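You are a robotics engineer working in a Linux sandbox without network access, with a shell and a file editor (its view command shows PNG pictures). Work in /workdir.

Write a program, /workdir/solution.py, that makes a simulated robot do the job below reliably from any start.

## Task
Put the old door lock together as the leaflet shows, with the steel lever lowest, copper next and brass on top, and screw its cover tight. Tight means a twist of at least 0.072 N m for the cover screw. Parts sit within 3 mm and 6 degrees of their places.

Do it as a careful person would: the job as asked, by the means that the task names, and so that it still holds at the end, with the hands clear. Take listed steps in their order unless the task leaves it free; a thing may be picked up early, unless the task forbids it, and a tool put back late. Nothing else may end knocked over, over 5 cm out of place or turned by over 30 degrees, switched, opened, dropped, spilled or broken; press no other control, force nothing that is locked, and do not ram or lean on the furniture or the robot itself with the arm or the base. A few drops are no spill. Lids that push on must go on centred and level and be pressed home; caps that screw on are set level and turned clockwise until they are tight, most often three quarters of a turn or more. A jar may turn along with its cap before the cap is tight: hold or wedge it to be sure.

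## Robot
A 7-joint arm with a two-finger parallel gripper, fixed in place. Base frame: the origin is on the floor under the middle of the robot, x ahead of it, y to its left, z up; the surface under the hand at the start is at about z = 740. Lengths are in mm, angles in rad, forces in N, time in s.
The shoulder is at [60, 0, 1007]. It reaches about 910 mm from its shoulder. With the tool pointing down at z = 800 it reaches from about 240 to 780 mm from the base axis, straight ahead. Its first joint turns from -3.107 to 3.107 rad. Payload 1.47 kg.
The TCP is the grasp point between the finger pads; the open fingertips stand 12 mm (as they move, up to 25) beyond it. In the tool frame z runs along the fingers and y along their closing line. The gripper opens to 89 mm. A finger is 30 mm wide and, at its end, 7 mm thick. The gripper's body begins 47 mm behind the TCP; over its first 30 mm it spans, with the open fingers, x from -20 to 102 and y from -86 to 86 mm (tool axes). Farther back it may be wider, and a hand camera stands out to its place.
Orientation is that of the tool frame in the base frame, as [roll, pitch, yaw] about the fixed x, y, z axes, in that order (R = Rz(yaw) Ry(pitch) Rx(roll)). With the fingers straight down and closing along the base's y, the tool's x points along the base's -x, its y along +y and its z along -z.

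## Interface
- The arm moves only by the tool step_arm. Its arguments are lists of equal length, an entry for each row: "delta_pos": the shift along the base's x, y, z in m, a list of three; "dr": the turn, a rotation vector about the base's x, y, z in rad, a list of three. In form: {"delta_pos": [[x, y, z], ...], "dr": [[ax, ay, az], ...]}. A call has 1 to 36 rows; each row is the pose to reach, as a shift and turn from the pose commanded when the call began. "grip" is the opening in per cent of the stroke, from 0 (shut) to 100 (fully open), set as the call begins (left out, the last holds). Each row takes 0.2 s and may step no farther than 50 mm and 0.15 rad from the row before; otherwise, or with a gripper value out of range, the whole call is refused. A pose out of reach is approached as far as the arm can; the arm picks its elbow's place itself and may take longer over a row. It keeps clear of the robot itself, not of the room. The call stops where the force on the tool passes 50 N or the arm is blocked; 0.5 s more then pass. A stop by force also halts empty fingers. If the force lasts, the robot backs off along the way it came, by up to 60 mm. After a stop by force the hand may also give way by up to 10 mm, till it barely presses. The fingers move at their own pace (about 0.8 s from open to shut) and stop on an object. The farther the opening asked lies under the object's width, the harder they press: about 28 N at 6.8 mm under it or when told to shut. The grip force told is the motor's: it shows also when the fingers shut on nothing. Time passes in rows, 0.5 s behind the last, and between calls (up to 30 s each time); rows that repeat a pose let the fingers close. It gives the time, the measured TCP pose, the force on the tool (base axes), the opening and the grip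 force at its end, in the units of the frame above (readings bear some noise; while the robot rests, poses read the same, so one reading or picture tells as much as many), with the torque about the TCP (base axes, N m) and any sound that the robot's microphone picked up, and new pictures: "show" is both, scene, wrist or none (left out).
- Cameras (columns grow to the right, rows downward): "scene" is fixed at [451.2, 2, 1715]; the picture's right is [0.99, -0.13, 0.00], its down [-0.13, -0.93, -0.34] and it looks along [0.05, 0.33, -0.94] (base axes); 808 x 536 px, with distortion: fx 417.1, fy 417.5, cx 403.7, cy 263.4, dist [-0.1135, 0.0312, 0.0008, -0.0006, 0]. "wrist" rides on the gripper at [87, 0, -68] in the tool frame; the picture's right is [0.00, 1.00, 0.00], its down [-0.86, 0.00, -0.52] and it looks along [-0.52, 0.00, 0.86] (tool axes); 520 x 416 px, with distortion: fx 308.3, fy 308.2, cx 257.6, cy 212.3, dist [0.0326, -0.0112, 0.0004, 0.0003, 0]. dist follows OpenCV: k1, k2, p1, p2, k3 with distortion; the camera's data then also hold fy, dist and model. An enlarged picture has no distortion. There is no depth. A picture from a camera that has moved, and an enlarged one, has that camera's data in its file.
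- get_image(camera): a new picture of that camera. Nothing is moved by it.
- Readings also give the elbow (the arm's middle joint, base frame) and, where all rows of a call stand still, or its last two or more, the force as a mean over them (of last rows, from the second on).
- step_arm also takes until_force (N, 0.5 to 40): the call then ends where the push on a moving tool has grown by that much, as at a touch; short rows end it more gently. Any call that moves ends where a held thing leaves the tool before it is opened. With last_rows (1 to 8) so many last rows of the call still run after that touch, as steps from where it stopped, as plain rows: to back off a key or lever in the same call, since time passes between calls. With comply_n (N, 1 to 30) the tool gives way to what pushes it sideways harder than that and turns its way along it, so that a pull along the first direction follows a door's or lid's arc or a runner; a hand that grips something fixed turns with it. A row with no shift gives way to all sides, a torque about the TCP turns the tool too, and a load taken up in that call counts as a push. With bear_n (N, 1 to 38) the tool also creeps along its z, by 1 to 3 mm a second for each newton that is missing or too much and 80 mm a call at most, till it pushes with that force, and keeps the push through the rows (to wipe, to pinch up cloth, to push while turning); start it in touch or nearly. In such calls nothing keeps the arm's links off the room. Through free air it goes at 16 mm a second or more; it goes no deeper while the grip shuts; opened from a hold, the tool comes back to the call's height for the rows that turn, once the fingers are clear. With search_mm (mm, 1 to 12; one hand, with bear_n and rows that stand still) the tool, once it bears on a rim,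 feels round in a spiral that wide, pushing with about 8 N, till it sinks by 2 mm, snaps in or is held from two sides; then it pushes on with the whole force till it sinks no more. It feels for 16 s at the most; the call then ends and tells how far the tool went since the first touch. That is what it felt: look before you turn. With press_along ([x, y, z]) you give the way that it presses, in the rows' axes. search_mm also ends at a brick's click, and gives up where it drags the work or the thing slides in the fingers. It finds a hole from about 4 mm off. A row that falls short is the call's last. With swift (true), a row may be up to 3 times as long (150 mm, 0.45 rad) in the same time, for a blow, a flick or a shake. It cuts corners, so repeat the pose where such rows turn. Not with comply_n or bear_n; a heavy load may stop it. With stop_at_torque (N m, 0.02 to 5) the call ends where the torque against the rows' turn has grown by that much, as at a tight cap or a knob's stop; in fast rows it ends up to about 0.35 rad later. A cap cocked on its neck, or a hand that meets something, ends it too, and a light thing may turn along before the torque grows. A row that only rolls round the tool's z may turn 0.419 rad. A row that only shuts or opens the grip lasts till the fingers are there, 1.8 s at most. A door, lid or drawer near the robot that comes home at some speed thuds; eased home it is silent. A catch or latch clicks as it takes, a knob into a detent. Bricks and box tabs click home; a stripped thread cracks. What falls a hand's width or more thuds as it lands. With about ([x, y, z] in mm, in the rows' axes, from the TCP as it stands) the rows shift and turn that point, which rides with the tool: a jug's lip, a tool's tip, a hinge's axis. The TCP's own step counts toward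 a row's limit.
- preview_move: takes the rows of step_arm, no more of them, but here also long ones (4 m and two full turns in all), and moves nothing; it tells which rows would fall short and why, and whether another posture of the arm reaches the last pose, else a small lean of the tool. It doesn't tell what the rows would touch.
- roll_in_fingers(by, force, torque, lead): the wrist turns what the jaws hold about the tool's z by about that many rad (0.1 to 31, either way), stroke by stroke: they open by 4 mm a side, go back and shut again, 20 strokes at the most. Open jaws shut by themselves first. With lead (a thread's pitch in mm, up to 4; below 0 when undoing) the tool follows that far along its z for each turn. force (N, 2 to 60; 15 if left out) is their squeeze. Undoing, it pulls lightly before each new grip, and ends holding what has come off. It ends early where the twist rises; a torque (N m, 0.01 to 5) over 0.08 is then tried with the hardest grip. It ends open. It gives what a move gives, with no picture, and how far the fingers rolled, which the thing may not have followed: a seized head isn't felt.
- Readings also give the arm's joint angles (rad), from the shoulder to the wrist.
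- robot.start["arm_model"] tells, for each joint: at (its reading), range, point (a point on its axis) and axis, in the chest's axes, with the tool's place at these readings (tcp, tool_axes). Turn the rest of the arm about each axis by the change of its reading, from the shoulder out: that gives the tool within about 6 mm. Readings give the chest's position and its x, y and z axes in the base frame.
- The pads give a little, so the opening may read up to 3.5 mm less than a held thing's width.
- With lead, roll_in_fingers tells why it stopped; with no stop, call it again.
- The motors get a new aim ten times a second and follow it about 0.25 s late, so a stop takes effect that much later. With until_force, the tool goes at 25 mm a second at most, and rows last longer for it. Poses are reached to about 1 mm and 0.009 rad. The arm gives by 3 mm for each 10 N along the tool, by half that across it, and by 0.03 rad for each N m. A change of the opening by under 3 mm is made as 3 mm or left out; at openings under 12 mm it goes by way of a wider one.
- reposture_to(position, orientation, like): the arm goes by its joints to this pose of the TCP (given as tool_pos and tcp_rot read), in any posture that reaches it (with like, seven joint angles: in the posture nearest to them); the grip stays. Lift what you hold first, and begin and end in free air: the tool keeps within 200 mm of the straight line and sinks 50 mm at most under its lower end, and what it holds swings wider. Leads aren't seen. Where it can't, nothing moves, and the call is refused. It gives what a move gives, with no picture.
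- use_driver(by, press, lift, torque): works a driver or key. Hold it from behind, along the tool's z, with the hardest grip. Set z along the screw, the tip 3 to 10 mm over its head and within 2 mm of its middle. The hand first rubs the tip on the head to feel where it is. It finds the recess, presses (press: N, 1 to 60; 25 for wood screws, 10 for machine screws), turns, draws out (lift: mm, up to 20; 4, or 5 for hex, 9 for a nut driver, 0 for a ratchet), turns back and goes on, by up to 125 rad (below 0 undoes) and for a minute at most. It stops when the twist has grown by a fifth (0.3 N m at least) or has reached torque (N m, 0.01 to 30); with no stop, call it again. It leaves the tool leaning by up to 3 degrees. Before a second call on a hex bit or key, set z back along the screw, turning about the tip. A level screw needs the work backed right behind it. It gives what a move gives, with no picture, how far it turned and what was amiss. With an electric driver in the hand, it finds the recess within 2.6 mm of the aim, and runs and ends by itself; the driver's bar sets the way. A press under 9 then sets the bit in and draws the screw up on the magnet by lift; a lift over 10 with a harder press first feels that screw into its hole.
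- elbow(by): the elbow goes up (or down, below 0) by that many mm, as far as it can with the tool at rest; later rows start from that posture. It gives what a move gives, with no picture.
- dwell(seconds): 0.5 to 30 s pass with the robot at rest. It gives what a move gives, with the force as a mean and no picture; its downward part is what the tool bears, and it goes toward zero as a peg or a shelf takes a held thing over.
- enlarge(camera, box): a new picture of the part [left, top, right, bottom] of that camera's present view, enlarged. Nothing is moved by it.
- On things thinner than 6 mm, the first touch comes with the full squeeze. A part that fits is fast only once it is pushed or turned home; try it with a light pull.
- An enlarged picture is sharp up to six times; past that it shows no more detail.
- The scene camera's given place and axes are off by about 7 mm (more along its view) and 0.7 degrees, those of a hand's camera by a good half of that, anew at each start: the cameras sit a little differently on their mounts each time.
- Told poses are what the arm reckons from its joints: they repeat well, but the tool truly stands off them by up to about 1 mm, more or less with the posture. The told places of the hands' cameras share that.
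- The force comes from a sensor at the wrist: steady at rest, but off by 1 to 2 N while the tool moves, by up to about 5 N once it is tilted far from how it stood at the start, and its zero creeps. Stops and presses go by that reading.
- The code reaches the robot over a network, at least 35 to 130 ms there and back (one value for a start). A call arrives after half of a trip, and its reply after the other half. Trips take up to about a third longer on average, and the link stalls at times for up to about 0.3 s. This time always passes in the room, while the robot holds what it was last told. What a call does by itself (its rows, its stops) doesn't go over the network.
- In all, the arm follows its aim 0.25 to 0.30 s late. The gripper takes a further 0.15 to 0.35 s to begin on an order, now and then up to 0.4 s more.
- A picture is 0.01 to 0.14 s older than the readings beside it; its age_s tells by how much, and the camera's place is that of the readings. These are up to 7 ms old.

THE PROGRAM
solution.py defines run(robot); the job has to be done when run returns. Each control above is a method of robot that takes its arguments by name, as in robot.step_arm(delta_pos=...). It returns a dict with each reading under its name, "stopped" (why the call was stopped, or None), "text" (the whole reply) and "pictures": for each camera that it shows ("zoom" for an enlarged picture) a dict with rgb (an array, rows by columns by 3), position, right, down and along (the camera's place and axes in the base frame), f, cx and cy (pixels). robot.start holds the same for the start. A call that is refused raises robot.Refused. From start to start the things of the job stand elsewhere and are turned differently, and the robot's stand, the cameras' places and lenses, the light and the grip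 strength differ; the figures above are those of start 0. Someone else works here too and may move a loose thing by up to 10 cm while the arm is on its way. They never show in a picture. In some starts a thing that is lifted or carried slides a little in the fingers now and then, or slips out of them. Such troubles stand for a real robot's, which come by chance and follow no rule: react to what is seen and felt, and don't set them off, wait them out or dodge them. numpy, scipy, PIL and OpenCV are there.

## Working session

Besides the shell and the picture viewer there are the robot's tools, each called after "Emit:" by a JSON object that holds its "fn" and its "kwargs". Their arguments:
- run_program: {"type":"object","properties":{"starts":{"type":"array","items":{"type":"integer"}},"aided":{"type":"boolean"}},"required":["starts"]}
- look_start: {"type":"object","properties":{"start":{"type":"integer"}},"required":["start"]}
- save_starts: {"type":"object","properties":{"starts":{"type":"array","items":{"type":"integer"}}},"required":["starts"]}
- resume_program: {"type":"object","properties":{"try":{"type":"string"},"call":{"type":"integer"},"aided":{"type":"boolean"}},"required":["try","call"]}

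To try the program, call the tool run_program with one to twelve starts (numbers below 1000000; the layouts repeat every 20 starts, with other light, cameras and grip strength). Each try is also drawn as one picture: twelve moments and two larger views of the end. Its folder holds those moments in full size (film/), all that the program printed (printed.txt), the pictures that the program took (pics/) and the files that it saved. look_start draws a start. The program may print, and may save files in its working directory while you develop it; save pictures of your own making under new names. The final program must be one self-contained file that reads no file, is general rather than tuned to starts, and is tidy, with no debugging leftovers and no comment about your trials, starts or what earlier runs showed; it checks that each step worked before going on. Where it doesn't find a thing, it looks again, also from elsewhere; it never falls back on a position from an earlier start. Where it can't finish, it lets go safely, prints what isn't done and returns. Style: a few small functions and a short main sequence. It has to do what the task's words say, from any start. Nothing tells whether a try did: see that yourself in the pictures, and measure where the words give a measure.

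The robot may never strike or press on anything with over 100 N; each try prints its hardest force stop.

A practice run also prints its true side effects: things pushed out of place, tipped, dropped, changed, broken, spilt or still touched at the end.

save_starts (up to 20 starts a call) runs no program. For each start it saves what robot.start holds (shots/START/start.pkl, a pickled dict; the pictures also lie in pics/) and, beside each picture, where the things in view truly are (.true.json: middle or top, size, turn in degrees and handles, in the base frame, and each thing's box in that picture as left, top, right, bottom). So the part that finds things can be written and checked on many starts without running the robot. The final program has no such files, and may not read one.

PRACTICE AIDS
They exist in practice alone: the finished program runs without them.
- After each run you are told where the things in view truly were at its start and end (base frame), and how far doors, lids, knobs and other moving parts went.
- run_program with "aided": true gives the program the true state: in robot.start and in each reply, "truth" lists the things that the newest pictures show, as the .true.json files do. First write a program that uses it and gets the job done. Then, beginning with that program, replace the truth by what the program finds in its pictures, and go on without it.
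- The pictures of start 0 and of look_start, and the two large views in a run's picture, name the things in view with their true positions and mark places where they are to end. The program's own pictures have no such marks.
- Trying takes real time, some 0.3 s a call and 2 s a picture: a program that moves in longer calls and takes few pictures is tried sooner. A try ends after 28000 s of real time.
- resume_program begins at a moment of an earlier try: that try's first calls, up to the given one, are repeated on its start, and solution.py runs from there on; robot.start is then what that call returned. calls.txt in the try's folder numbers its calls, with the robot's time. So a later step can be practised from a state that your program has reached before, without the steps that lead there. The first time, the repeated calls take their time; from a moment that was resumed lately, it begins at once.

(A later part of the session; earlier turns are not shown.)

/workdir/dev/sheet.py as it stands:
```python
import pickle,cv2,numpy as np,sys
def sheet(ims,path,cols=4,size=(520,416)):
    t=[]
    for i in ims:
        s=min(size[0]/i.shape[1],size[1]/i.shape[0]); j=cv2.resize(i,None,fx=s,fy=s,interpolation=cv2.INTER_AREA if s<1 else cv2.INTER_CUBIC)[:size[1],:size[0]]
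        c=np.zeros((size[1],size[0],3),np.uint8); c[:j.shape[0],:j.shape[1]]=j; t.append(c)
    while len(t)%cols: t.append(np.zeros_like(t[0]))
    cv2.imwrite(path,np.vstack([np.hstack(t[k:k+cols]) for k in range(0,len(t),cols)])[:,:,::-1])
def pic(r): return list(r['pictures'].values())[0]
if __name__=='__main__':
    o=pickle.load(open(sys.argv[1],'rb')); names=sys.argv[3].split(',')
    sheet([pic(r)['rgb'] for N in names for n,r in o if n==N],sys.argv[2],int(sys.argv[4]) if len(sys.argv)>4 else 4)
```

```bash
cd /workdir; ls runs/019_start0 runs/019_start0/film; awk '/DROP/{f=1} f' runs/019_start0/debug.txt | cut -c1-170 | head -70; echo; awk '/== pick dead bolt 401/{f=1} f' runs/019_start17/debug.txt | cut -c1-170 | head -70
```

```text
runs/019_start0:
calls.txt
debug.txt
film
film.png
log.pkl
pics
printed.txt
solution.py

runs/019_start0/film:
00_0s.png
01_39s.png
02_70s.png
03_100s.png
04_128s.png
05_186s.png
06_225s.png
07_281s.png
08_356s.png
09_450s.png
10_564s.png
11_695s.png
DROP dead bolt share 0.20 at [-245.   64.   33.]
Mishap with the dead bolt: released
== pick dead bolt 273.6
  over [-245.   64.] 260
    guess DEAD_BOLT [(0.26, 3, 0), (0.2, 39, -66), (0.19, 43, 3), (0.17, 6, -66)]
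    guess DEAD_BOLT [(0.27, 6, 0), (0.19, 43, -62), (0.19, 0, 0), (0.19, 43, 3)]
    guess DEAD_BOLT [(0.24, 6, 0), (0.2, 46, 3), (0.19, 3, 0), (0.19, 39, -56)]
    guess DEAD_BOLT [(0.21, 9, 0), (0.21, 0, 0), (0.2, 46, 3), (0.19, 43, 0)]
      [122] DEAD_BOLT fit 0.35 at [-237.   64.    2.] moved [ 1.52 -0.12  1.32] [-3.94 -2.16 -1.24] 0.6s
      [123] DEAD_BOLT fit 0.28 at [-239.   64.    2.] moved [-0.81 -0.29  1.12] [ 2.38 -0.17 -0.05] 0.6s
      [124] DEAD_BOLT fit 0.49 at [-240.   65.  -13.] moved [1.05 0.3  0.2 ] [-3.01 -0.97 -1.44] 0.6s
      [125] DEAD_BOLT fit 0.28 at [-242.   63.  -13.] moved [-0.85 -0.75  0.02] [ 2.97 -1.86  0.31] 0.6s
      [126] DEAD_BOLT fit 0.32 at [-237.   64.   15.] moved [1.5  0.23 0.69] [1.17 2.52 1.19] 0.6s
      [127] DEAD_BOLT fit 0.29 at [-236.   64.   11.] moved [ 1.77 -0.56 -3.15] [-3.31 -0.18  0.49] 0.6s
      [128] DEAD_BOLT fit 0.28 at [-235.   64.   27.] moved [-0.19  0.18 -1.35] [0.88 0.46 0.53] 0.5s
      [129] DEAD_BOLT fit 0.27 at [-232.   63.   27.] moved [ 2.87 -1.12 -1.99] [-3.01 -0.82  0.52] 0.6s
      [130] DEAD_BOLT fit 0.31 at [-246.   63.   24.] moved [-1.17 -1.41 -4.54] [-0.36 -0.72 -1.03] 0.5s
      [131] DEAD_BOLT fit 0.24 at [-242.   65.   26.] moved [ 2.92  0.38 -2.61] [ 2.77 -0.07 -0.02] 0.6s
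      [132] DEAD_BOLT fit 0.23 at [-203.   66.   12.] moved [-4.62 -1.82 -2.61] [1.79 0.23 0.19] 0.4s
      [133] DEAD_BOLT fit 0.28 at [-204.   66.   12.] moved [-6.   -1.22 -2.6 ] [ 0.99 -0.83 -1.  ] 0.5s
  over [-210  130] 260
    guess DEAD_BOLT [(0.31, -29, -66), (0.21, 3, -132), (0.2, 9, -62), (0.2, 52, 82)]
    guess DEAD_BOLT [(0.32, -26, -62), (0.21, -26, -62), (0.2, 9, -59), (0.2, 6, -125)]
    guess DEAD_BOLT [(0.28, -23, -59), (0.22, -26, -59), (0.2, 16, -56), (0.18, -3, -59)]
    guess DEAD_BOLT [(0.23, -13, -56), (0.21, -29, -56), (0.21, -19, -56), (0.2, 16, -52)]
      [134] DEAD_BOLT fit 0.35 at [-233.   68.    3.] moved [3.95 0.99 2.54] [-3.46  1.57 -1.26] 0.3s
      [135] DEAD_BOLT fit 0.37 at [-239.   68.    2.] moved [-2.2   0.64  1.16] [-1.53  1.11 -1.65] 0.3s
      [136] DEAD_BOLT fit 0.53 at [-240.   65.  -13.] moved [-0.14  0.87  0.52] [-4.51 -0.85 -1.01] 0.3s
      [137] DEAD_BOLT fit 0.32 at [-241.   65.  -12.] moved [-1.14  0.69  1.88] [ 1.87  1.03 -1.69] 0.3s
      [138] DEAD_BOLT fit 0.36 at [-233.   70.   13.] moved [ 0.44 -0.33 -1.94] [-2.34  2.98 -1.57] 0.4s
      [139] DEAD_BOLT fit 0.31 at [-234.   70.   11.] moved [-0.5  -0.39 -3.74] [-3.08 -1.25 -2.06] 0.5s
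      [140] DEAD_BOLT fit 0.25 at [-224.   74.   28.] moved [-0.34  0.51 -0.37] [-2.93 -2.05  0.83] 0.4s
      [141] DEAD_BOLT fit 0.20 at [-228.   74.   26.] moved [-5.06 -0.01 -2.11] [-0.07  0.6  -0.35] 0.4s
      [142] DEAD_BOLT fit 0.31 at [-234.   70.   10.] moved [ 2.93 -0.57 -4.4 ] [-2.97 -1.82 -2.15] 0.3s
      [143] DEAD_BOLT fit 0.35 at [-233.   70.   13.] moved [ 3.76 -0.31 -1.73] [-2.64  3.01 -1.57] 0.2s
      [144] DEAD_BOLT fit 0.25 at [-229.   74.   26.] moved [10.46  0.05 -2.33] [ 1.44 -0.24  0.25] 0.6s
      [145] DEAD_BOLT fit 0.18 at [-233.   75.   27.] moved [ 7.03  1.22 -1.26] [ 3.1   0.57 -0.14] 0.6s
  over [-210  -70] 260
    guess DEAD_BOLT [(0.18, 13, 0), (0.18, 178, 3), (0.17, -46, 16), (0.17, 9, 0)]
    guess DEAD_BOLT [(0.18, 119, 59), (0.17, -36, -3), (0.17, -26, -3), (0.17, 168, 3)]
    guess DEAD_BOLT [(0.18, 16, -3), (0.18, 112, 56), (0.17, -33, -3), (0.16, -29, -3)]
    guess DEAD_BOLT [(0.2, 19, -3), (0.18, -29, -3), (0.17, 105, 56), (0.16, 109, 66)]
      [146] DEAD_BOLT fit 0.32 at [-181.  -73.   34.] moved [ 9.24 -0.17  5.69] [-0.9  -8.81  0.35] 0.6s
      [147] DEAD_BOLT fit 0.21 at [-191.  -74.   28.] moved [-0.71 -0.3  -0.75] [ 3.69  0.02 -0.08] 0.6s
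      [148] DEAD_BOLT fit 0.31 at [-191.  -73.   14.] moved [ 2.2   0.52 -0.8 ] [-1.09 -0.11  0.02] 0.5s
      [149] DEAD_BOLT fit 0.25 at [-196.  -73.   12.] moved [-2.5   0.79 -2.9 ] [-0.71 -0.51 -0.07] 0.5s
      [150] DEAD_BOLT fit 0.27 at [-85.   3.   4.] moved [ 5.4  13.18  3.62] [-3.21  1.36  0.19] 0.5s
      [151] DEAD_BOLT fit 0.31 at [-82. -12.  -3.] moved [ 9.   -1.86 -3.69] [-0.57 -0.02 -0.75] 0.6s
      [152] DEAD_BOLT fit 0.29 at [-241.  -73.   30.] moved [-1.09 -0.1   1.83] [ 1.28 -0.87  0.02] 0.6s
      [153] DEAD_BOLT fit 0.23 at [-242.  -73.   30.] moved [-2.2  -0.18  1.37] [-2.49  0.54 -0.22] 0.6s
      [154] DEAD_BOLT fit 0.33 at [-96. -12.  12.] moved [ 1.69  1.71 -2.72] [ 6.02 -1.9  -2.59] 0.6s
      [155] DEAD_BOLT fit 0.28 at [-96.  -5.  15.] moved [1.79 8.67 0.94] [-2.34 -2.29  0.5 ] 0.6s
      [156] DEAD_BOLT fit 0.18 at [-259.  -50.  -14.] moved [-3.01  3.68 -0.1 ] [0.39 0.26 0.62] 0.6s
      [157] DEAD_BOLT fit 0.20 at [-267.  -57.  -14.] moved [-10.81  -3.41  -0.3 ] [ 1.43 -0.03 -1.11] 0.6s
  over [ 20 150] 260
    guess DEAD_BOLT [(0.2, 33, 52), (0.18, -29, 43), (0.18, -36, 43), (0.17, -69, 115)]
    guess DEAD_BOLT [(0.22, 33, 49), (0.19, -29, 43), (0.18, 66, 52), (0.18, 69, 52)]
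    guess DEAD_BOLT [(0.22, 33, 46), (0.19, 66, 52), (0.19, -29, 39), (0.17, 66, 49)]
    guess DEAD_BOLT [(0.21, 33, 46), (0.2, 66, 49), (0.17, 16, 43), (0.17, -19, 39)]
      [158] DEAD_BOLT fit 0.39 at [ 54. 198.   1.] moved [ 0.98 -1.22  0.05] [ 0.75 -1.44 -0.15] 0.6s
      [159] DEAD_BOLT fit 0.56 at [ 48. 200.   3.] moved [-5.43  0.67  2.74] [-9.26  1.14  0.83] 0.6s
      [160] DEAD_BOLT fit 0.36 at [ 53. 196.  15.] moved [-0.05 -0.15  0.51] [1.2  0.61 0.26] 0.4s
      [161] DEAD_BOLT fit 0.38 at [ 51. 199.  17.] moved [-2.1   2.83  2.4 ] [-8.08 -1.36  0.26] 0.3s
      [162] DEAD_BOLT fit 0.37 at [ 53. 194.  28.] moved [-0.08 -2.3  -0.66] [0.33 1.01 0.24] 0.6s
      [163] DEAD_BOLT fit 0.36 at [ 61. 197.  30.] moved [7.42 1.12 1.23] [-5.6   0.67  0.64] 0.5s
      [164] DEAD_BOLT fit 0.47 at [ 86. 202.  26.] moved [ 0.14  1.94 -2.85] [-8.47  2.04  0.64] 0.5s
      [165] DEAD_BOLT fit 0.35 at [ 88. 199.  24.] moved [ 2.28 -0.72 -4.02] [ 0.3  -0.74 -0.02] 0.5s
      [166] DEAD_BOLT fit 0.52 at [ 86. 203.  15.] moved [0.19 0.47 0.2 ] [-8.81  1.28  0.6 ] 0.7s
      [167] DEAD_BOLT fit 0.36 at [ 87. 200.  11.] moved [ 0.62 -2.67 -3.52] [ 6.45 -0.36  0.1 ] 0.6s
      [168] DEAD_BOLT fit 0.47 at [ -8. 191.  18.] moved [1.78 1.24 3.87] [-9.64  2.67  0.83] 0.6s

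== pick dead bolt 401.4
  over [-250.   52.] 220
    guess DEAD_BOLT [(0.2, 0, 0), (0.16, 175, -39), (0.15, 46, -59), (0.15, -9, -109)]
    guess DEAD_BOLT [(0.2, 3, 0), (0.14, 69, -112), (0.13, 46, -56), (0.13, 36, 9)]
    guess DEAD_BOLT [(0.17, 6, 3), (0.15, -6, -109), (0.15, 69, -102), (0.14, 39, 9)]
    guess DEAD_BOLT [(0.16, 13, 3), (0.15, -6, 0), (0.15, 69, -95), (0.15, -6, -99)]
      [152] DEAD_BOLT fit 0.38 at [-249.   54.  -13.] moved [0.38 1.29 0.63] [0.23 0.07 0.65] 0.5s
      [153] DEAD_BOLT fit 0.25 at [-252.   53.  -13.] moved [-2.26  0.8   0.88] [-1.92 -1.7  -0.88] 0.5s
      [154] DEAD_BOLT fit 0.35 at [-250.   53.   -1.] moved [-3.8   0.84 -1.22] [1.13 5.65 0.83] 0.5s
      [155] DEAD_BOLT fit 0.26 at [-250.   53.   -1.] moved [-3.32  0.74 -1.15] [-2.22  1.9  -0.91] 0.5s
      [156] DEAD_BOLT fit 0.31 at [-245.   55.   14.] moved [-1.9  -0.92 -0.77] [-2.28 -2.76  1.18] 0.6s
      [157] DEAD_BOLT fit 0.22 at [-249.   53.   14.] moved [-6.25 -3.17 -0.4 ] [-2.1  -0.05 -1.07] 0.6s
  over [-210  130] 220
    guess DEAD_BOLT [(0.25, -39, -76), (0.19, -6, -69), (0.16, -36, -76), (0.14, -6, -69)]
    guess DEAD_BOLT [(0.23, -33, -69), (0.18, 0, -62), (0.17, -36, -69), (0.14, -6, -66)]
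    guess DEAD_BOLT [(0.18, -33, -66), (0.17, -29, -66), (0.15, 0, -59), (0.15, 6, -56)]
    guess DEAD_BOLT [(0.17, -23, -59), (0.15, -19, -59), (0.15, -43, -62), (0.14, 6, -52)]
      [158] DEAD_BOLT fit 0.68 at [-250.   53.  -13.] moved [ 0.07 -0.71  0.77] [-0.87  0.23  1.7 ] 0.6s
      [159] DEAD_BOLT fit 0.30 at [-250.   54.  -16.] moved [-0.36 -0.31 -2.05] [ 5.73  0.23 -0.37] 0.4s
  found dead bolt (array([291., 593., 749.]), -33)
      [160] DEAD_BOLT fit 0.57 at [-249.   53.  -13.] moved [ 0.37 -0.25 -0.03] [-1.13 -0.04 -0.05] 0.8s
      [161] DEAD_BOLT fit 0.48 at [-249.   53.  -13.] moved [ 0.32 -0.18 -0.06] [-3.58  7.93 -0.37] 0.8s
      [162] DEAD_BOLT fit 0.53 at [-249.   53.  -14.] moved [ 0.21 -0.21 -1.2 ] [ 6.6  -7.19 -0.18] 0.8s
      [163] DEAD_BOLT fit 0.57 at [-249.   53.  -13.] moved [ 0.35 -0.16 -0.09] [6.33 5.32 0.15] 0.6s
      [164] DEAD_BOLT fit 0.44 at [-249.   53.   -7.] moved [0.79 0.14 5.27] [ 4.67  3.95 -0.45] 0.6s
      [165] DEAD_BOLT fit 0.54 at [-249.   53.  -13.] moved [ 0.36 -0.14 -0.09] [12.16 -3.04 -0.1 ] 0.9s
      [166] DEAD_BOLT fit 0.55 at [-249.   53.  -13.] moved [ 0.45 -0.14  0.03] [-5.83 -5.29 -0.48] 0.7s
      [167] DEAD_BOLT fit 0.56 at [-249.   53.  -13.] moved [ 0.36 -0.21 -0.04] [-11.26   2.88  -0.48] 0.6s
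      [168] DEAD_BOLT fit 0.39 at [-248.   53.  -13.] moved [ 1.37  0.04 -0.06] [-5.19 -1.72 -0.24] 0.5s
      [169] DEAD_BOLT fit 0.54 at [-249.   53.  -14.] moved [ 0.22 -0.15  4.74] [ 1.67  1.16 -0.39] 0.6s
      [170] DEAD_BOLT fit 0.51 at [-249.   53.  -15.] moved [ 0.29 -0.17  4.1 ] [-4.52  6.7  -0.15] 0.8s
      [171] DEAD_BOLT fit 0.51 at [-249.   53.  -15.] moved [ 0.19 -0.19  3.66] [ 6.26 -6.16 -0.12] 0.9s
      [172] DEAD_BOLT fit 0.55 at [-249.   53.  -13.] moved [ 0.32 -0.15  5.63] [6.06 5.06 0.16] 0.6s
      [173] DEAD_BOLT fit 0.37 at [-249.   53.  -16.] moved [0.4  0.15 2.88] [ 2.03  3.54 -0.25] 0.7s
      [174] DEAD_BOLT fit 0.52 at [-249.   53.  -14.] moved [ 0.26 -0.12  4.88] [10.44 -1.93  0.23] 0.8s
      [175] DEAD_BOLT fit 0.52 at [-249.   53.  -15.] moved [ 0.19 -0.26  4.05] [-6.62 -3.53 -0.43] 0.8s
      [176] DEAD_BOLT fit 0.56 at [-249.   53.  -13.] moved [ 0.35 -0.18  5.94] [-11.5    2.87  -0.49] 0.8s
      [177] DEAD_BOLT fit 0.39 at [-251.   53.  -18.] moved [-0.97 -0.55  1.08] [-0.77 -4.28 -0.13] 0.8s
      [178] DEAD_BOLT fit 0.43 at [-248.   54.  -10.] moved [ 1.44  0.37 -2.86] [ 1.22 -1.34 -0.16] 0.8s
      [179] DEAD_BOLT fit 0.44 at [-249.   53.   -6.] moved [ 0.44 -0.02  0.42] [-1.93 -0.59  0.09] 0.9s
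      [180] DEAD_BOLT fit 0.47 at [-249.   53.  -13.] moved [ 0.48  0.01 -5.84] [ 1.41 -7.9  -0.22] 0.6s
      [181] DEAD_BOLT fit 0.45 at [-249.   53.  -11.] moved [ 0.35  0.08 -4.26] [ 8.73  3.6  -0.  ] 0.7s
      [182] DEAD_BOLT fit 0.44 at [-249.   53.   -7.] moved [0.78 0.13 0.14] [ 4.63  2.6  -0.5 ] 0.9s
      [183] DEAD_BOLT fit 0.50 at [-249.   53.  -13.] moved [ 0.36 -0.03 -5.88] [ 9.7  -2.82  0.1 ] 0.7s
      [184] DEAD_BOLT fit 0.51 at [-249.   53.  -13.] moved [ 0.45 -0.19 -5.93] [-6.02 -5.35 -0.32] 0.8s
      [185] DEAD_BOLT fit 0.42 at [-249.   53.  -10.] moved [ 0.39 -0.08 -3.5 ] [-9.24  0.51  0.03] 0.8s
      [186] DEAD_BOLT fit 0.45 at [-248.   53.  -12.] moved [ 1.57  0.11 -5.07] [-0.76 -6.04 -0.5 ] 0.8s
      [187] DEAD_BOLT fit 0.57 at [-249.   53.  -13.] moved [-0.02  0.07 -0.04] [-0.57 -0.05 -0.05] 0.7s
  inspected dead bolt [291.3 592.7 748.5] z axis [0.03 0.04 1.  ] -33
   plan (3, 0, -1) lean [ 0. -0.  0.] roll 84 clash [0, 0]
      [188] DEAD_BOLT fit 0.75 at [-249.   53.  -13.] moved [-0.15  0.29 -0.12] [ 0.   -0.01  0.21] 0.3s
      [189] DEAD_BOLT fit 0.74 at [-249.   53.  -13.] moved [0.04 0.07 0.01] [ 0.   -0.05 -0.  ] 0.3s
   lowered 0.90 [0.01 0.05] t 475.0 F [-0.4, -0.4, 0.8] M [-0.05, -0.05, -0.02] w 28.3
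Mishap with the dead bolt: the fingers did not shut on it
== pick dead bolt 481.0
   plan (3, 0, -1) lean [ 0. -0.  0.] roll 84 clash [0, 0]
      [190] DEAD_BOLT fit 0.74 at [-250.   55.  -13.] moved [-0.57  1.91 -0.08] [ 0.   -0.02  0.78] 0.5s
      [191] DEAD_BOLT fit 0.76 at [-250.   55.  -13.] moved [-0.24 -0.07 -0.17] [ 0.   -0.02 -0.07] 0.2s
   lowered 1.13 [-0.03 -0.3 ] t 493.9 F [-0.2, 1.0, 1.5] M [-0.03, -0.02, 0.01] w 29.0
Mishap with the dead bolt: the fingers did not shut on it
== pick dead bolt 499.7
   plan (3, 0, -1) lean [ 0. -0.  0.] roll 84 clash [0, 0]
      [192] DEAD_BOLT fit 0.74 at [-251.   57.  -13.] moved [-0.49  2.12  0.01] [ 0.   -0.05  2.15] 0.3s
      [193] DEAD_BOLT fit 0.74 at [-251.   57.  -13.] moved [-0.17 -0.05 -0.08] [ 0.   -0.03 -0.06] 0.3s
   lowered 1.03 [-1.03  0.26] t 512.1 F [-0.5, 0.2, 1.0] M [-0.06, -0.08, 0.0] w 28.7
Mishap with the dead bolt: the fingers did not shut on it
== pick dead bolt 518.1
   plan (3, 0, -1) lean [ 0. -0.  0.] roll 87 clash [0, 0]
      [194] DEAD_BOLT fit 0.74 at [-251.   59.  -13.] moved [-0.4   1.67  0.13] [ 0.   -0.05  1.44] 0.5s
      [195] DEAD_BOLT fit 0.74 at [-252.   59.  -13.] moved [-0.3   0.17 -0.05] [ 0.   -0.04 -0.02] 0.3s
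```

```bash
cd /workdir; grep -n -E ' (47[0-9]|48[0-2]|39[0-9]|40[01])\.[0-9]' runs/019_start17/calls.txt | cut -c1-260 | head -30; head -3 runs/019_start17/calls.txt; python3 dev/show.py 019_start17 "150,151,187,189,191,193" 3
```

```text
150:150 391.3 s step_arm
151:151 392.7 s step_arm
152:152 394.6 s step_arm
153:153 396.1 s step_arm
154:154 397.8 s step_arm
155:155 399.3 s step_arm
156:156 401.4 s step_arm
175:175 470.5 s step_arm
176:176 472.0 s step_arm
177:177 473.5 s step_arm
178:178 475.0 s step_arm
179:179 476.9 s step_arm
180:180 479.0 s step_arm
181:181 481.0 s step_arm
1 3.6 s reposture_to
2 4.9 s step_arm
3 5.0 s enlarge
```

View /workdir/pics/a.png

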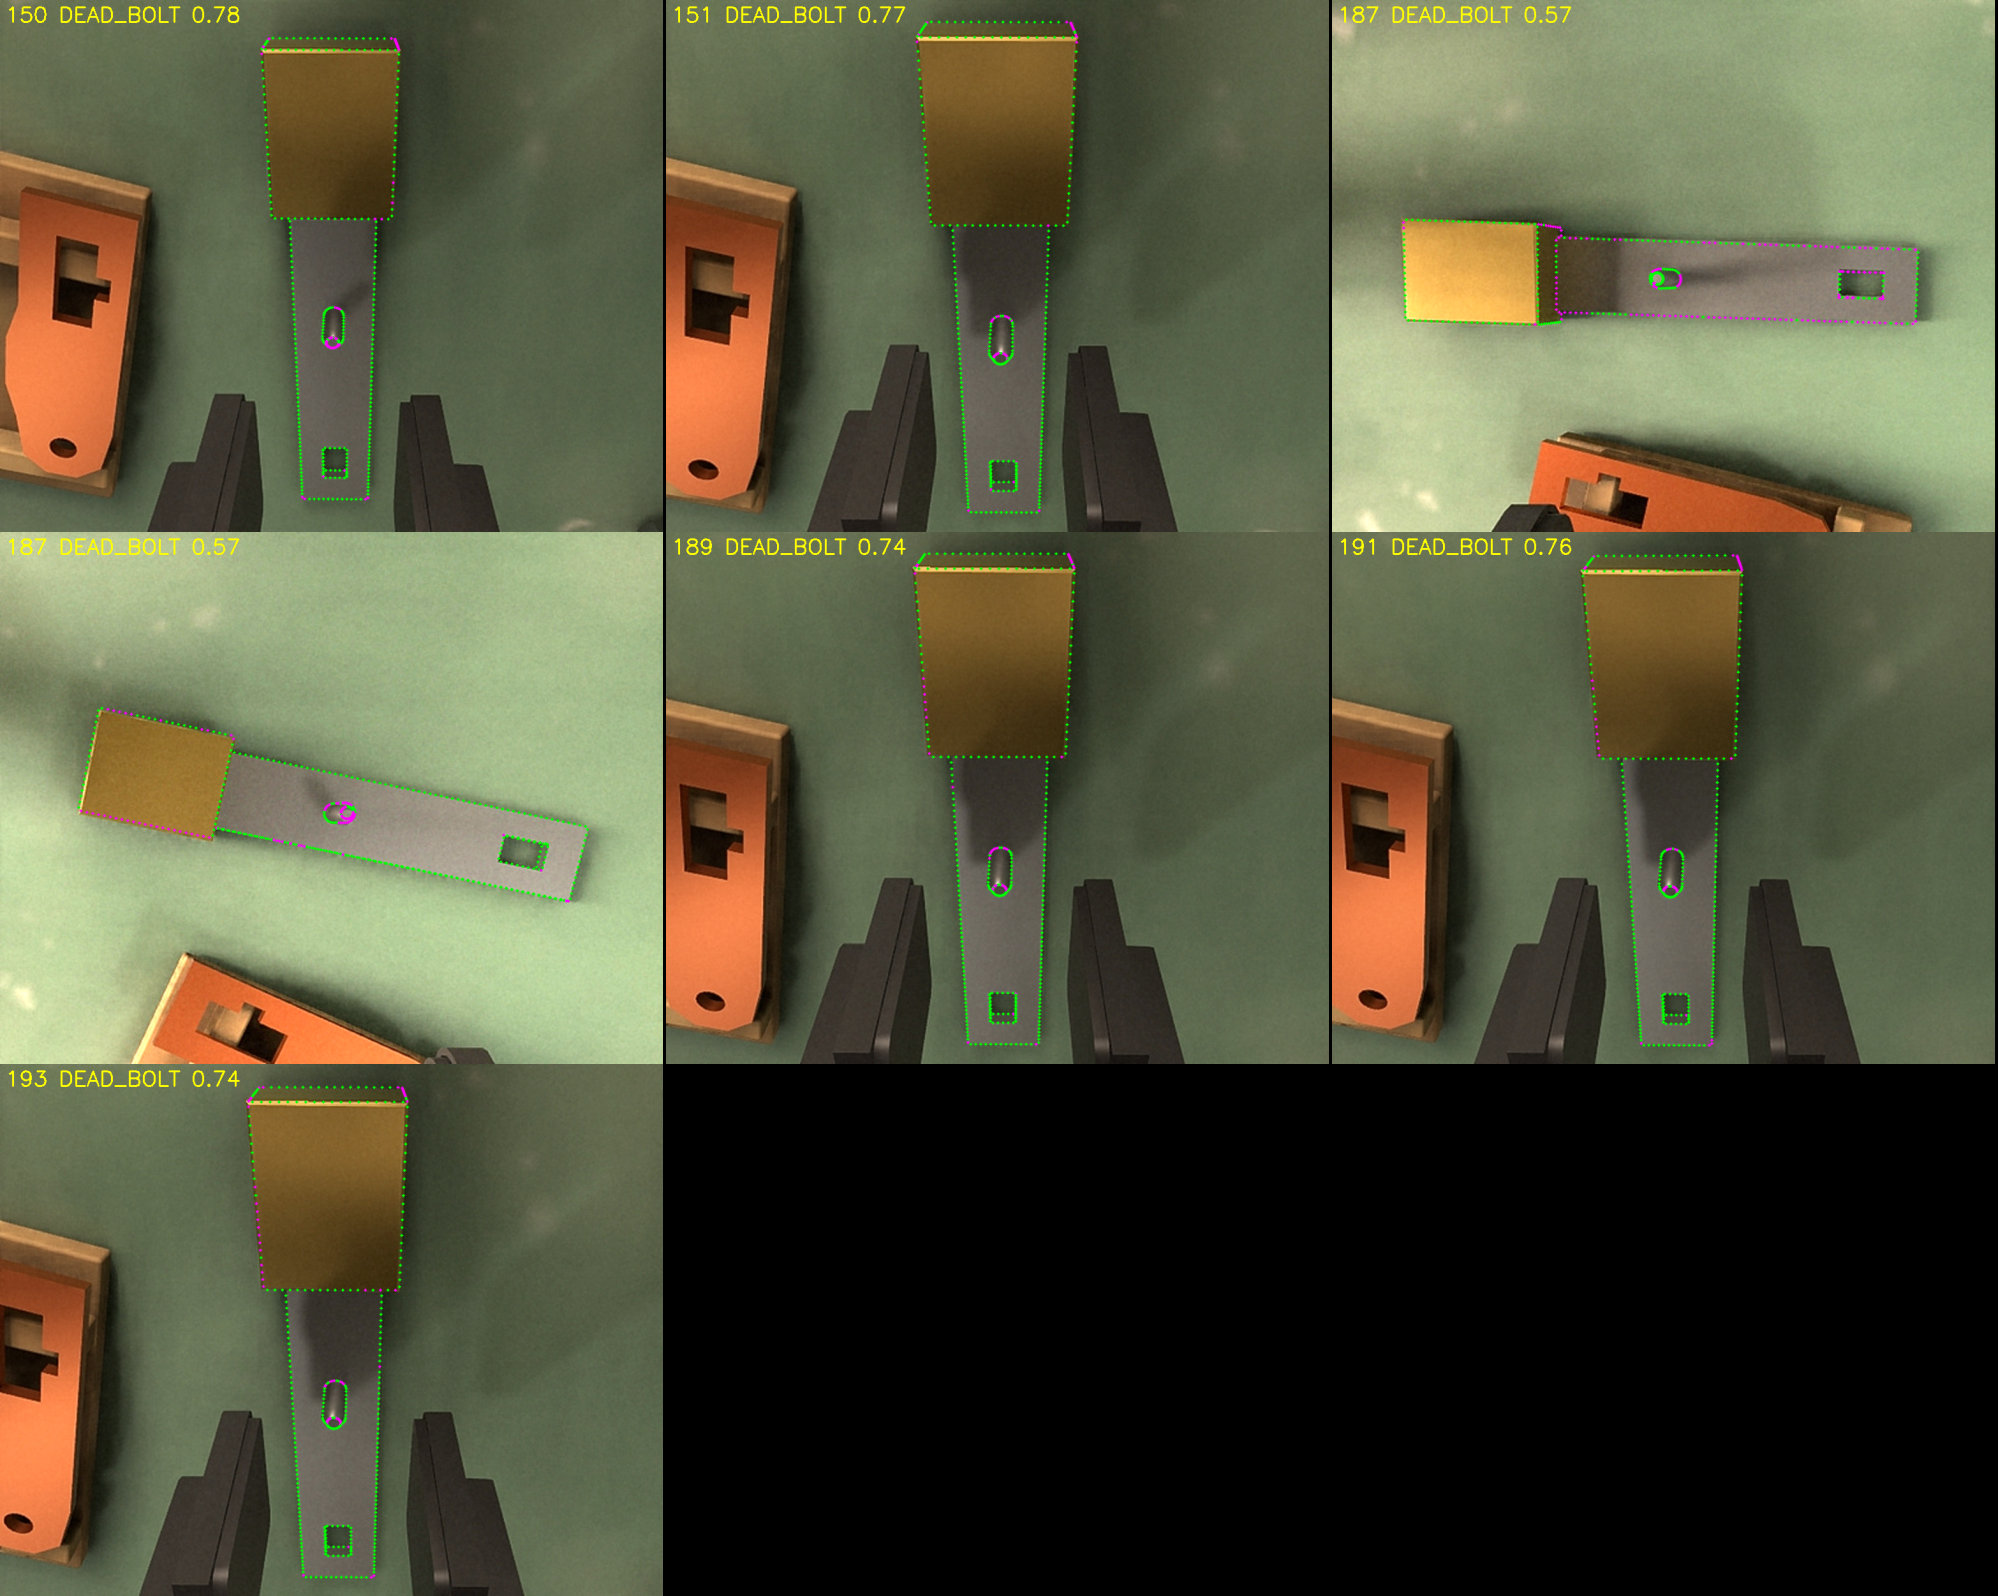

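```bash
cd /workdir; grep -n -B3 -A6 -E 'inspected' runs/019_start0/debug.txt | cut -c1-150 | head -40; grep -n LEAFLET runs/019_start0/debug.txt | head; python3 dev/show.py 019_start0 "124,136,159,166" 2
```

```text
340-      [231] DEAD_BOLT fit 0.35 at [ 55. 211.  15.] moved [ 7.8  11.14  5.46] [-2.69 -2.21 -0.53] 0.8s
341-      [232] DEAD_BOLT fit 0.35 at [ 65. 204.   4.] moved [16.9   4.11 -4.85] [ 8.64 -6.21 -0.17] 0.7s
342-      [233] DEAD_BOLT fit 0.77 at [ 56. 203.  -8.] moved [ 0.42  0.03 -0.18] [-0.21 -0.04  0.01] 0.6s
343:  inspected dead bolt [611.3 482.6 753.5] z axis [-0.02 -0.04  1.  ] 142
344-   plan (-45, 0, 1) lean [-17.93  -6.1    0.  ] roll -72 clash [13, 38]
345-      [234] DEAD_BOLT fit 0.58 at [ 55. 205.  -8.] moved [-1.18  1.78  0.12] [-0.   -0.    0.22] 0.6s
346-      [235] DEAD_BOLT fit 0.55 at [ 55. 207.  -7.] moved [-0.1   1.97  0.19] [-0.   -0.01 -0.09] 0.2s
347-   lowered 19.00 [-1.97  0.25] t 436.0 F [-0.9, -0.8, 1.5] M [-0.01, 0.04, 0.03] w 34.8
348-Mishap with the dead bolt: something was in the way of the fingers
349-== pick dead bolt 439.6
--
470-      [317] DEAD_BOLT fit 0.38 at [ 81. 223.  38.] moved [-4.19  5.63  3.71] [9.98 2.35 0.37] 0.7s
471-      [318] DEAD_BOLT fit 0.36 at [104. 222.  32.] moved [19.17  5.19 -3.08] [-1.9   1.43  1.07] 0.7s
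472-      [319] DEAD_BOLT fit 0.60 at [ 91. 228.  14.] moved [0.11 2.25 0.79] [0.85 1.19 0.51] 0.5s
473:  inspected dead bolt [653.2 474.8 775.4] z axis [-0.04 -0.04  1.  ] 142
474-   plan (-45, 0, 1) lean [-18.   0.   0.] roll -71 clash [19, 52]
475-      [320] DEAD_BOLT fit 0.44 at [ 93. 222.  14.] moved [ 1.59 -5.32 -0.37] [-0.   -0.    0.17] 0.5s
476-      [321] DEAD_BOLT fit 0.56 at [ 93. 221.  14.] moved [ 0.17 -0.86 -0.08] [ 0.   -0.   -0.74] 0.3s
477-   lowered 6.19 [-0.49 -0.78] t 601.3 F [0.0, -0.3, 0.6] M [-0.02, 0.13, 0.08] w 34.8
478-Mishap with the dead bolt: something was in the way of the fingers
479-== pick dead bolt 604.7
35:      [30] LEAFLET fit 0.85 at [113. 295. 112.] moved [112.71  -6.25   0.01] [-0.    0.    7.04] 0.4s
```

View /workdir/pics/a.png

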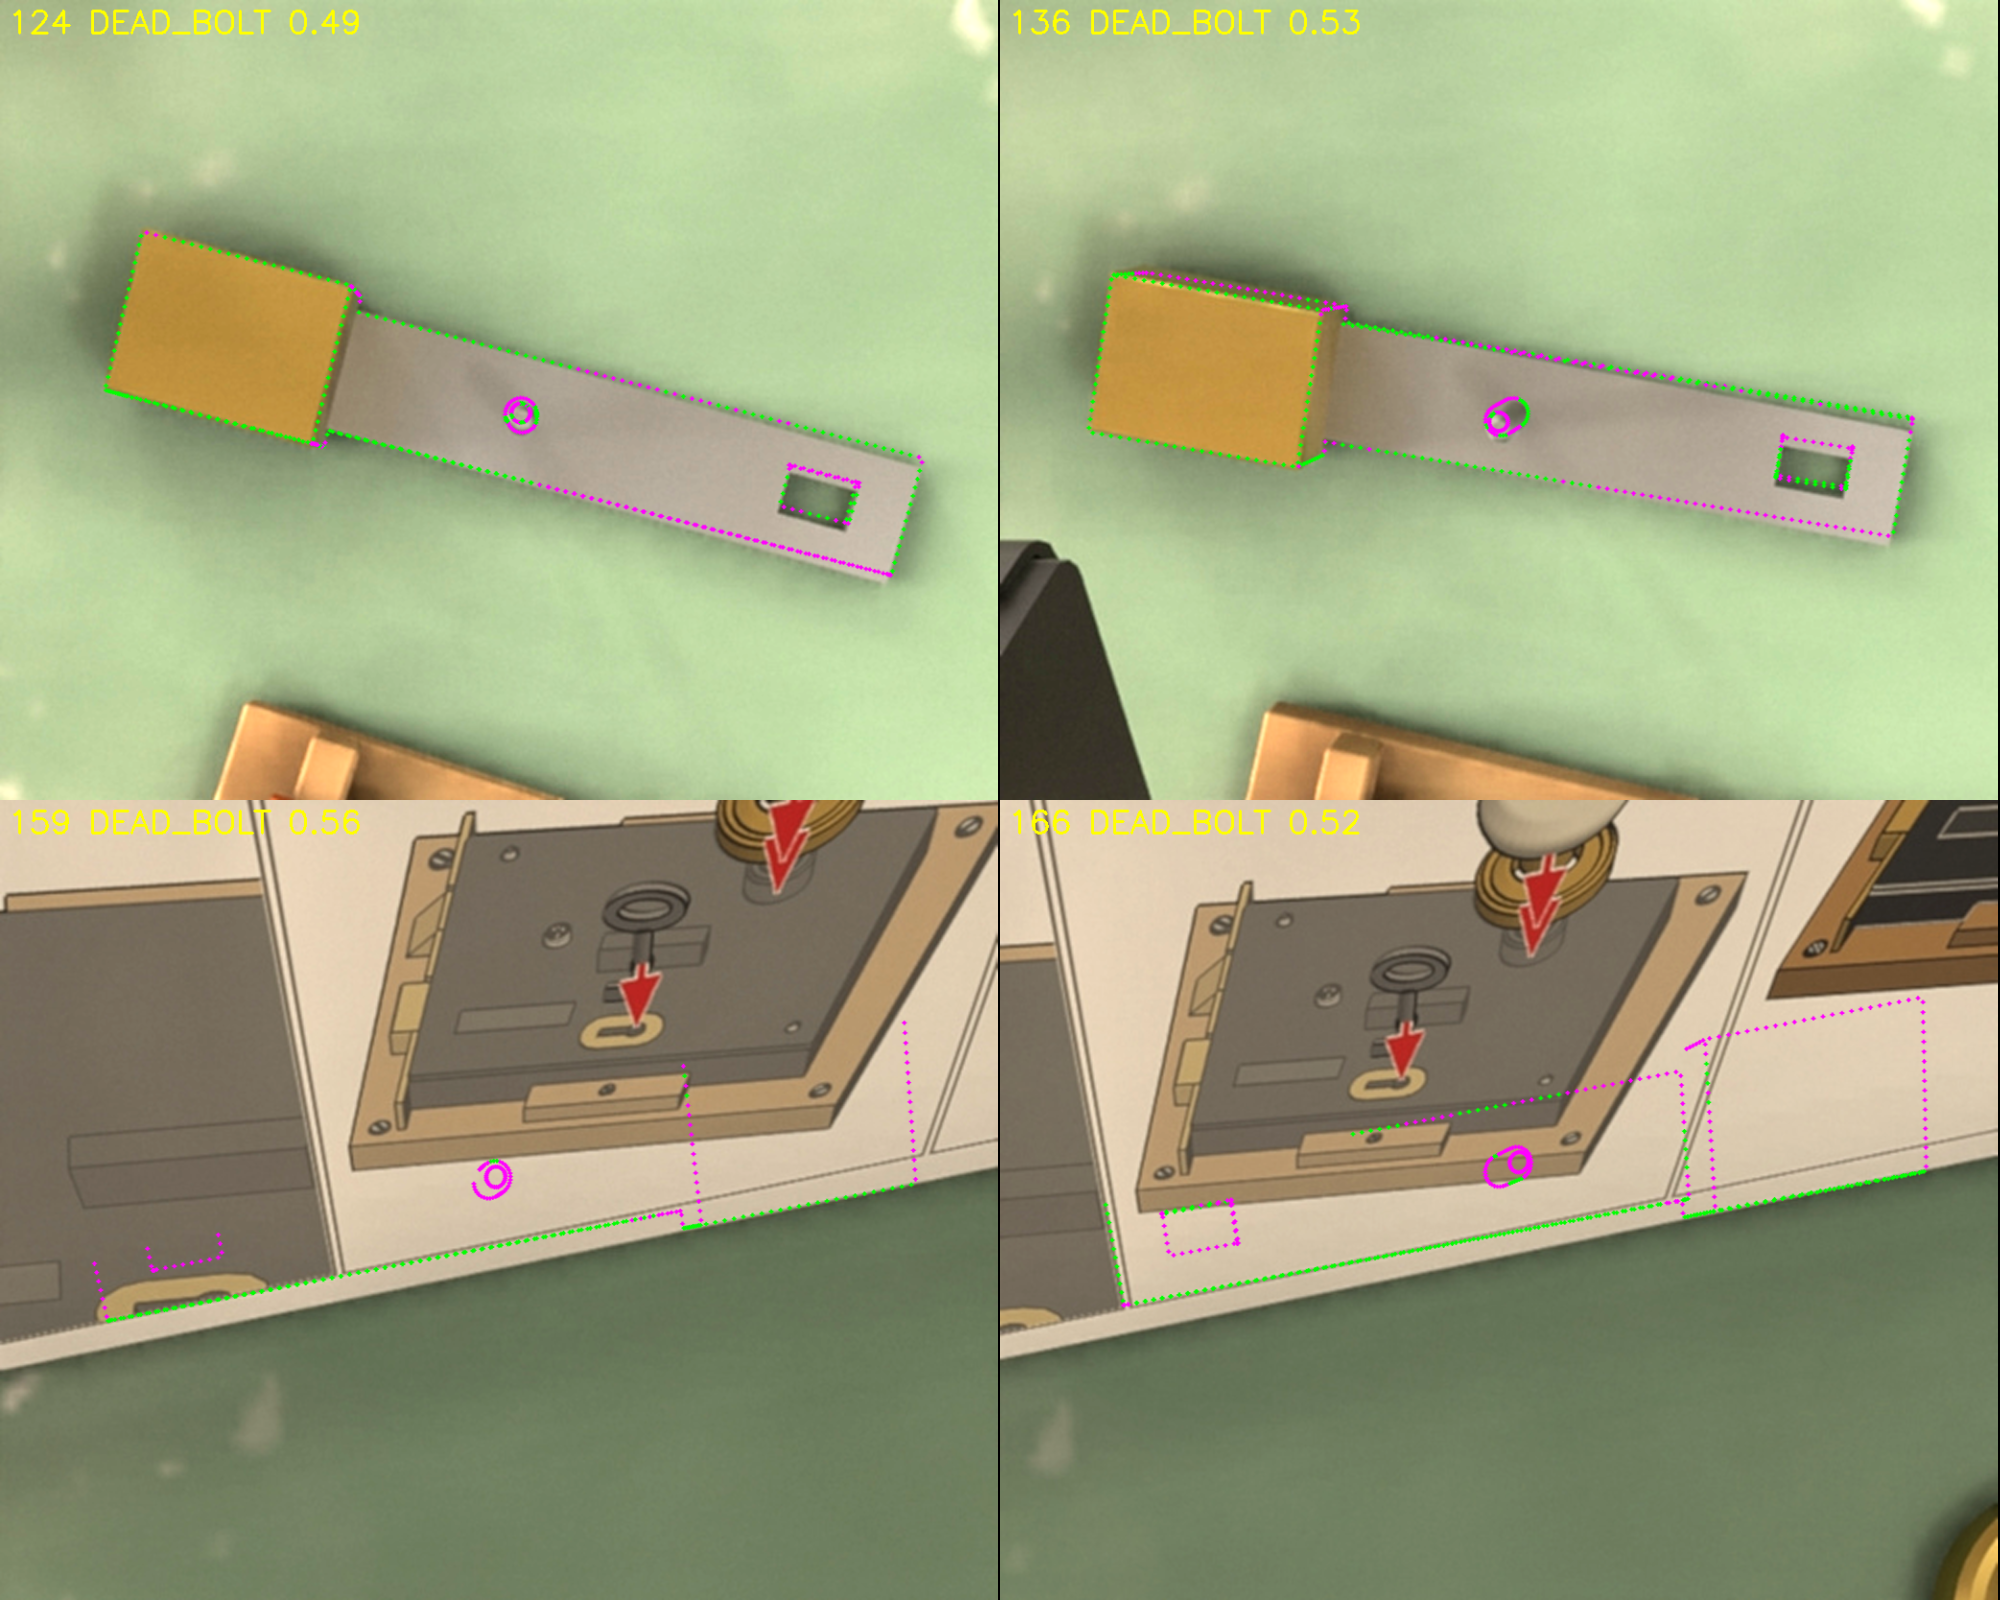

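```bash
cd /workdir; for d in runs/0*; do f=$d/debug.txt; [ -f $f ] || f=$d/printed.txt; [ -f $f ] || continue; n=$(grep -h -E 'Mishap|Not done' $f | grep -v released | cut -c1-80 | sed -e 's/Mishap with the //' -e 's/stopped in row [0-9]*: //' | uniq -c | tr '\n' ';' | sed 's/  */ /g' | cut -c1-420); [ -n "$n" ] && echo "$d $n"; done
```

```text
runs/014_start4  1 Not done: screw, rose, knob, key; the held thing left the tool;
runs/015_start1  3 screw: the held thing left the tool; the comma;
runs/015_start10  1 latch bolt: it was no longer where it had been seen; 3 screw: the held thing left the tool; the comma; 1 screw: the force on the tool passed its limit ; 1 screw: the held thing left the tool; the comma; 3 screwdriver: the arm was blocked (arm near the; 1 screwdriver: it is not in the fingers; 1 screwdriver: it was no longer where it had been seen;
runs/015_start11  1 hub: it was no longer where it had been seen; 6 screwdriver: the arm was blocked (arm near the; 1 Not done: screw, rose, knob, key; the screwdriver could not be handled;
runs/015_start12  5 screw: the held thing left the tool; the comma; 1 rose: the held thing left the tool; the comma; 1 rose: it was no longer where it had been seen;
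runs/015_start13  1 brass lever: it is not in the fingers; 1 brass lever: it was no longer where it had been seen; 1 screwdriver: the held thing left the tool; the; 1 screwdriver: it was no longer where it had been seen; 1 screwdriver: the fingers did not shut on it;
runs/015_start2  1 brass lever: it is not in the fingers; 1 brass lever: it was no longer where it had been seen; 6 screw: the held thing left the tool; the comma; 1 Not done: screw, rose, knob, key; the screw could not be handled;
runs/015_start3  5 dead bolt: it was not found; 6 screw: the held thing left the tool; the comma; 1 Not done: screw, rose, knob, key; the screw could not be handled;
runs/015_start5  6 screwdriver: the arm was blocked (arm near the; 1 Not done: screw, rose, knob, key; the screwdriver could not be handled;
runs/015_start6  6 screw: the held thing left the tool; the comma; 1 Not done: screw, rose, knob, key; the screw could not be handled;
runs/015_start7  6 screwdriver: the arm was blocked (arm near the; 1 Not done: screw, rose, knob, key; the screwdriver could not be handled;
runs/015_start9  1 latch bolt: it is not in the fingers; 1 latch bolt: it was no longer where it had been seen; 2 screw: the held thing left the tool; the comma; 1 screwdriver: the held thing left the tool; the; 1 screwdriver: it was no longer where it had been seen;
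runs/018_start26  1 hub: it was no longer where it had been seen;
runs/018_start31  1 rose: it is not in the fingers;
runs/018_start35  1 hub: the held thing left the tool; the command; 1 hub: it was no longer where it had been seen; 1 steel lever: the held thing left the tool; the; 1 steel lever: it was no longer where it had been seen; 6 steel lever: it is out of reach; 1 Not done: steel lever, copper lever, brass lever, cover, screw, rose, knob, key;;
runs/018_start36  8 screwdriver: there is no room for the fingers; 1 Not done: screw, rose, knob, key; the screwdriver could not be handled;
runs/018_start37  1 hub: it was no longer where it had been seen;
runs/018_start39  1 latch bolt: the held thing left the tool; the ; 1 steel lever: the held thing left the tool; the; 1 brass lever: it is not in the fingers; 1 knob: it is not in the fingers; 7 knob: it was no longer where it had been seen; 1 Not done: knob, key; the knob could not be handled;
runs/019_start0  1 dead bolt: something was in the way of the fingers; 1 dead bolt: it was no longer where it had been seen; 5 dead bolt: something was in the way of the fingers; 1 Not done: dead bolt, latch bolt, steel lever, copper lever, brass lever, cover, ;
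runs/019_start14  1 latch bolt: the arm fell short;
runs/019_start16  1 latch bolt: the held thing left the tool; the ; 1 steel lever: the held thing left the tool; the;
runs/019_start17  1 hub: the held thing left the tool; the comman; 2 hub: something was in the way of the fingers; 1 dead bolt: the held thing left the tool; the c; 7 dead bolt: the fingers did not shut on it; 1 Not done: dead bolt, latch bolt, steel lever, copper lever, brass lever, cover, ;
runs/019_start19  7 dead bolt: something was in the way of the fingers; 1 Not done: dead bolt, latch bolt, steel lever, copper lever, brass lever, cover, ;
runs/019_start4  1 screwdriver: it does not go in;
```

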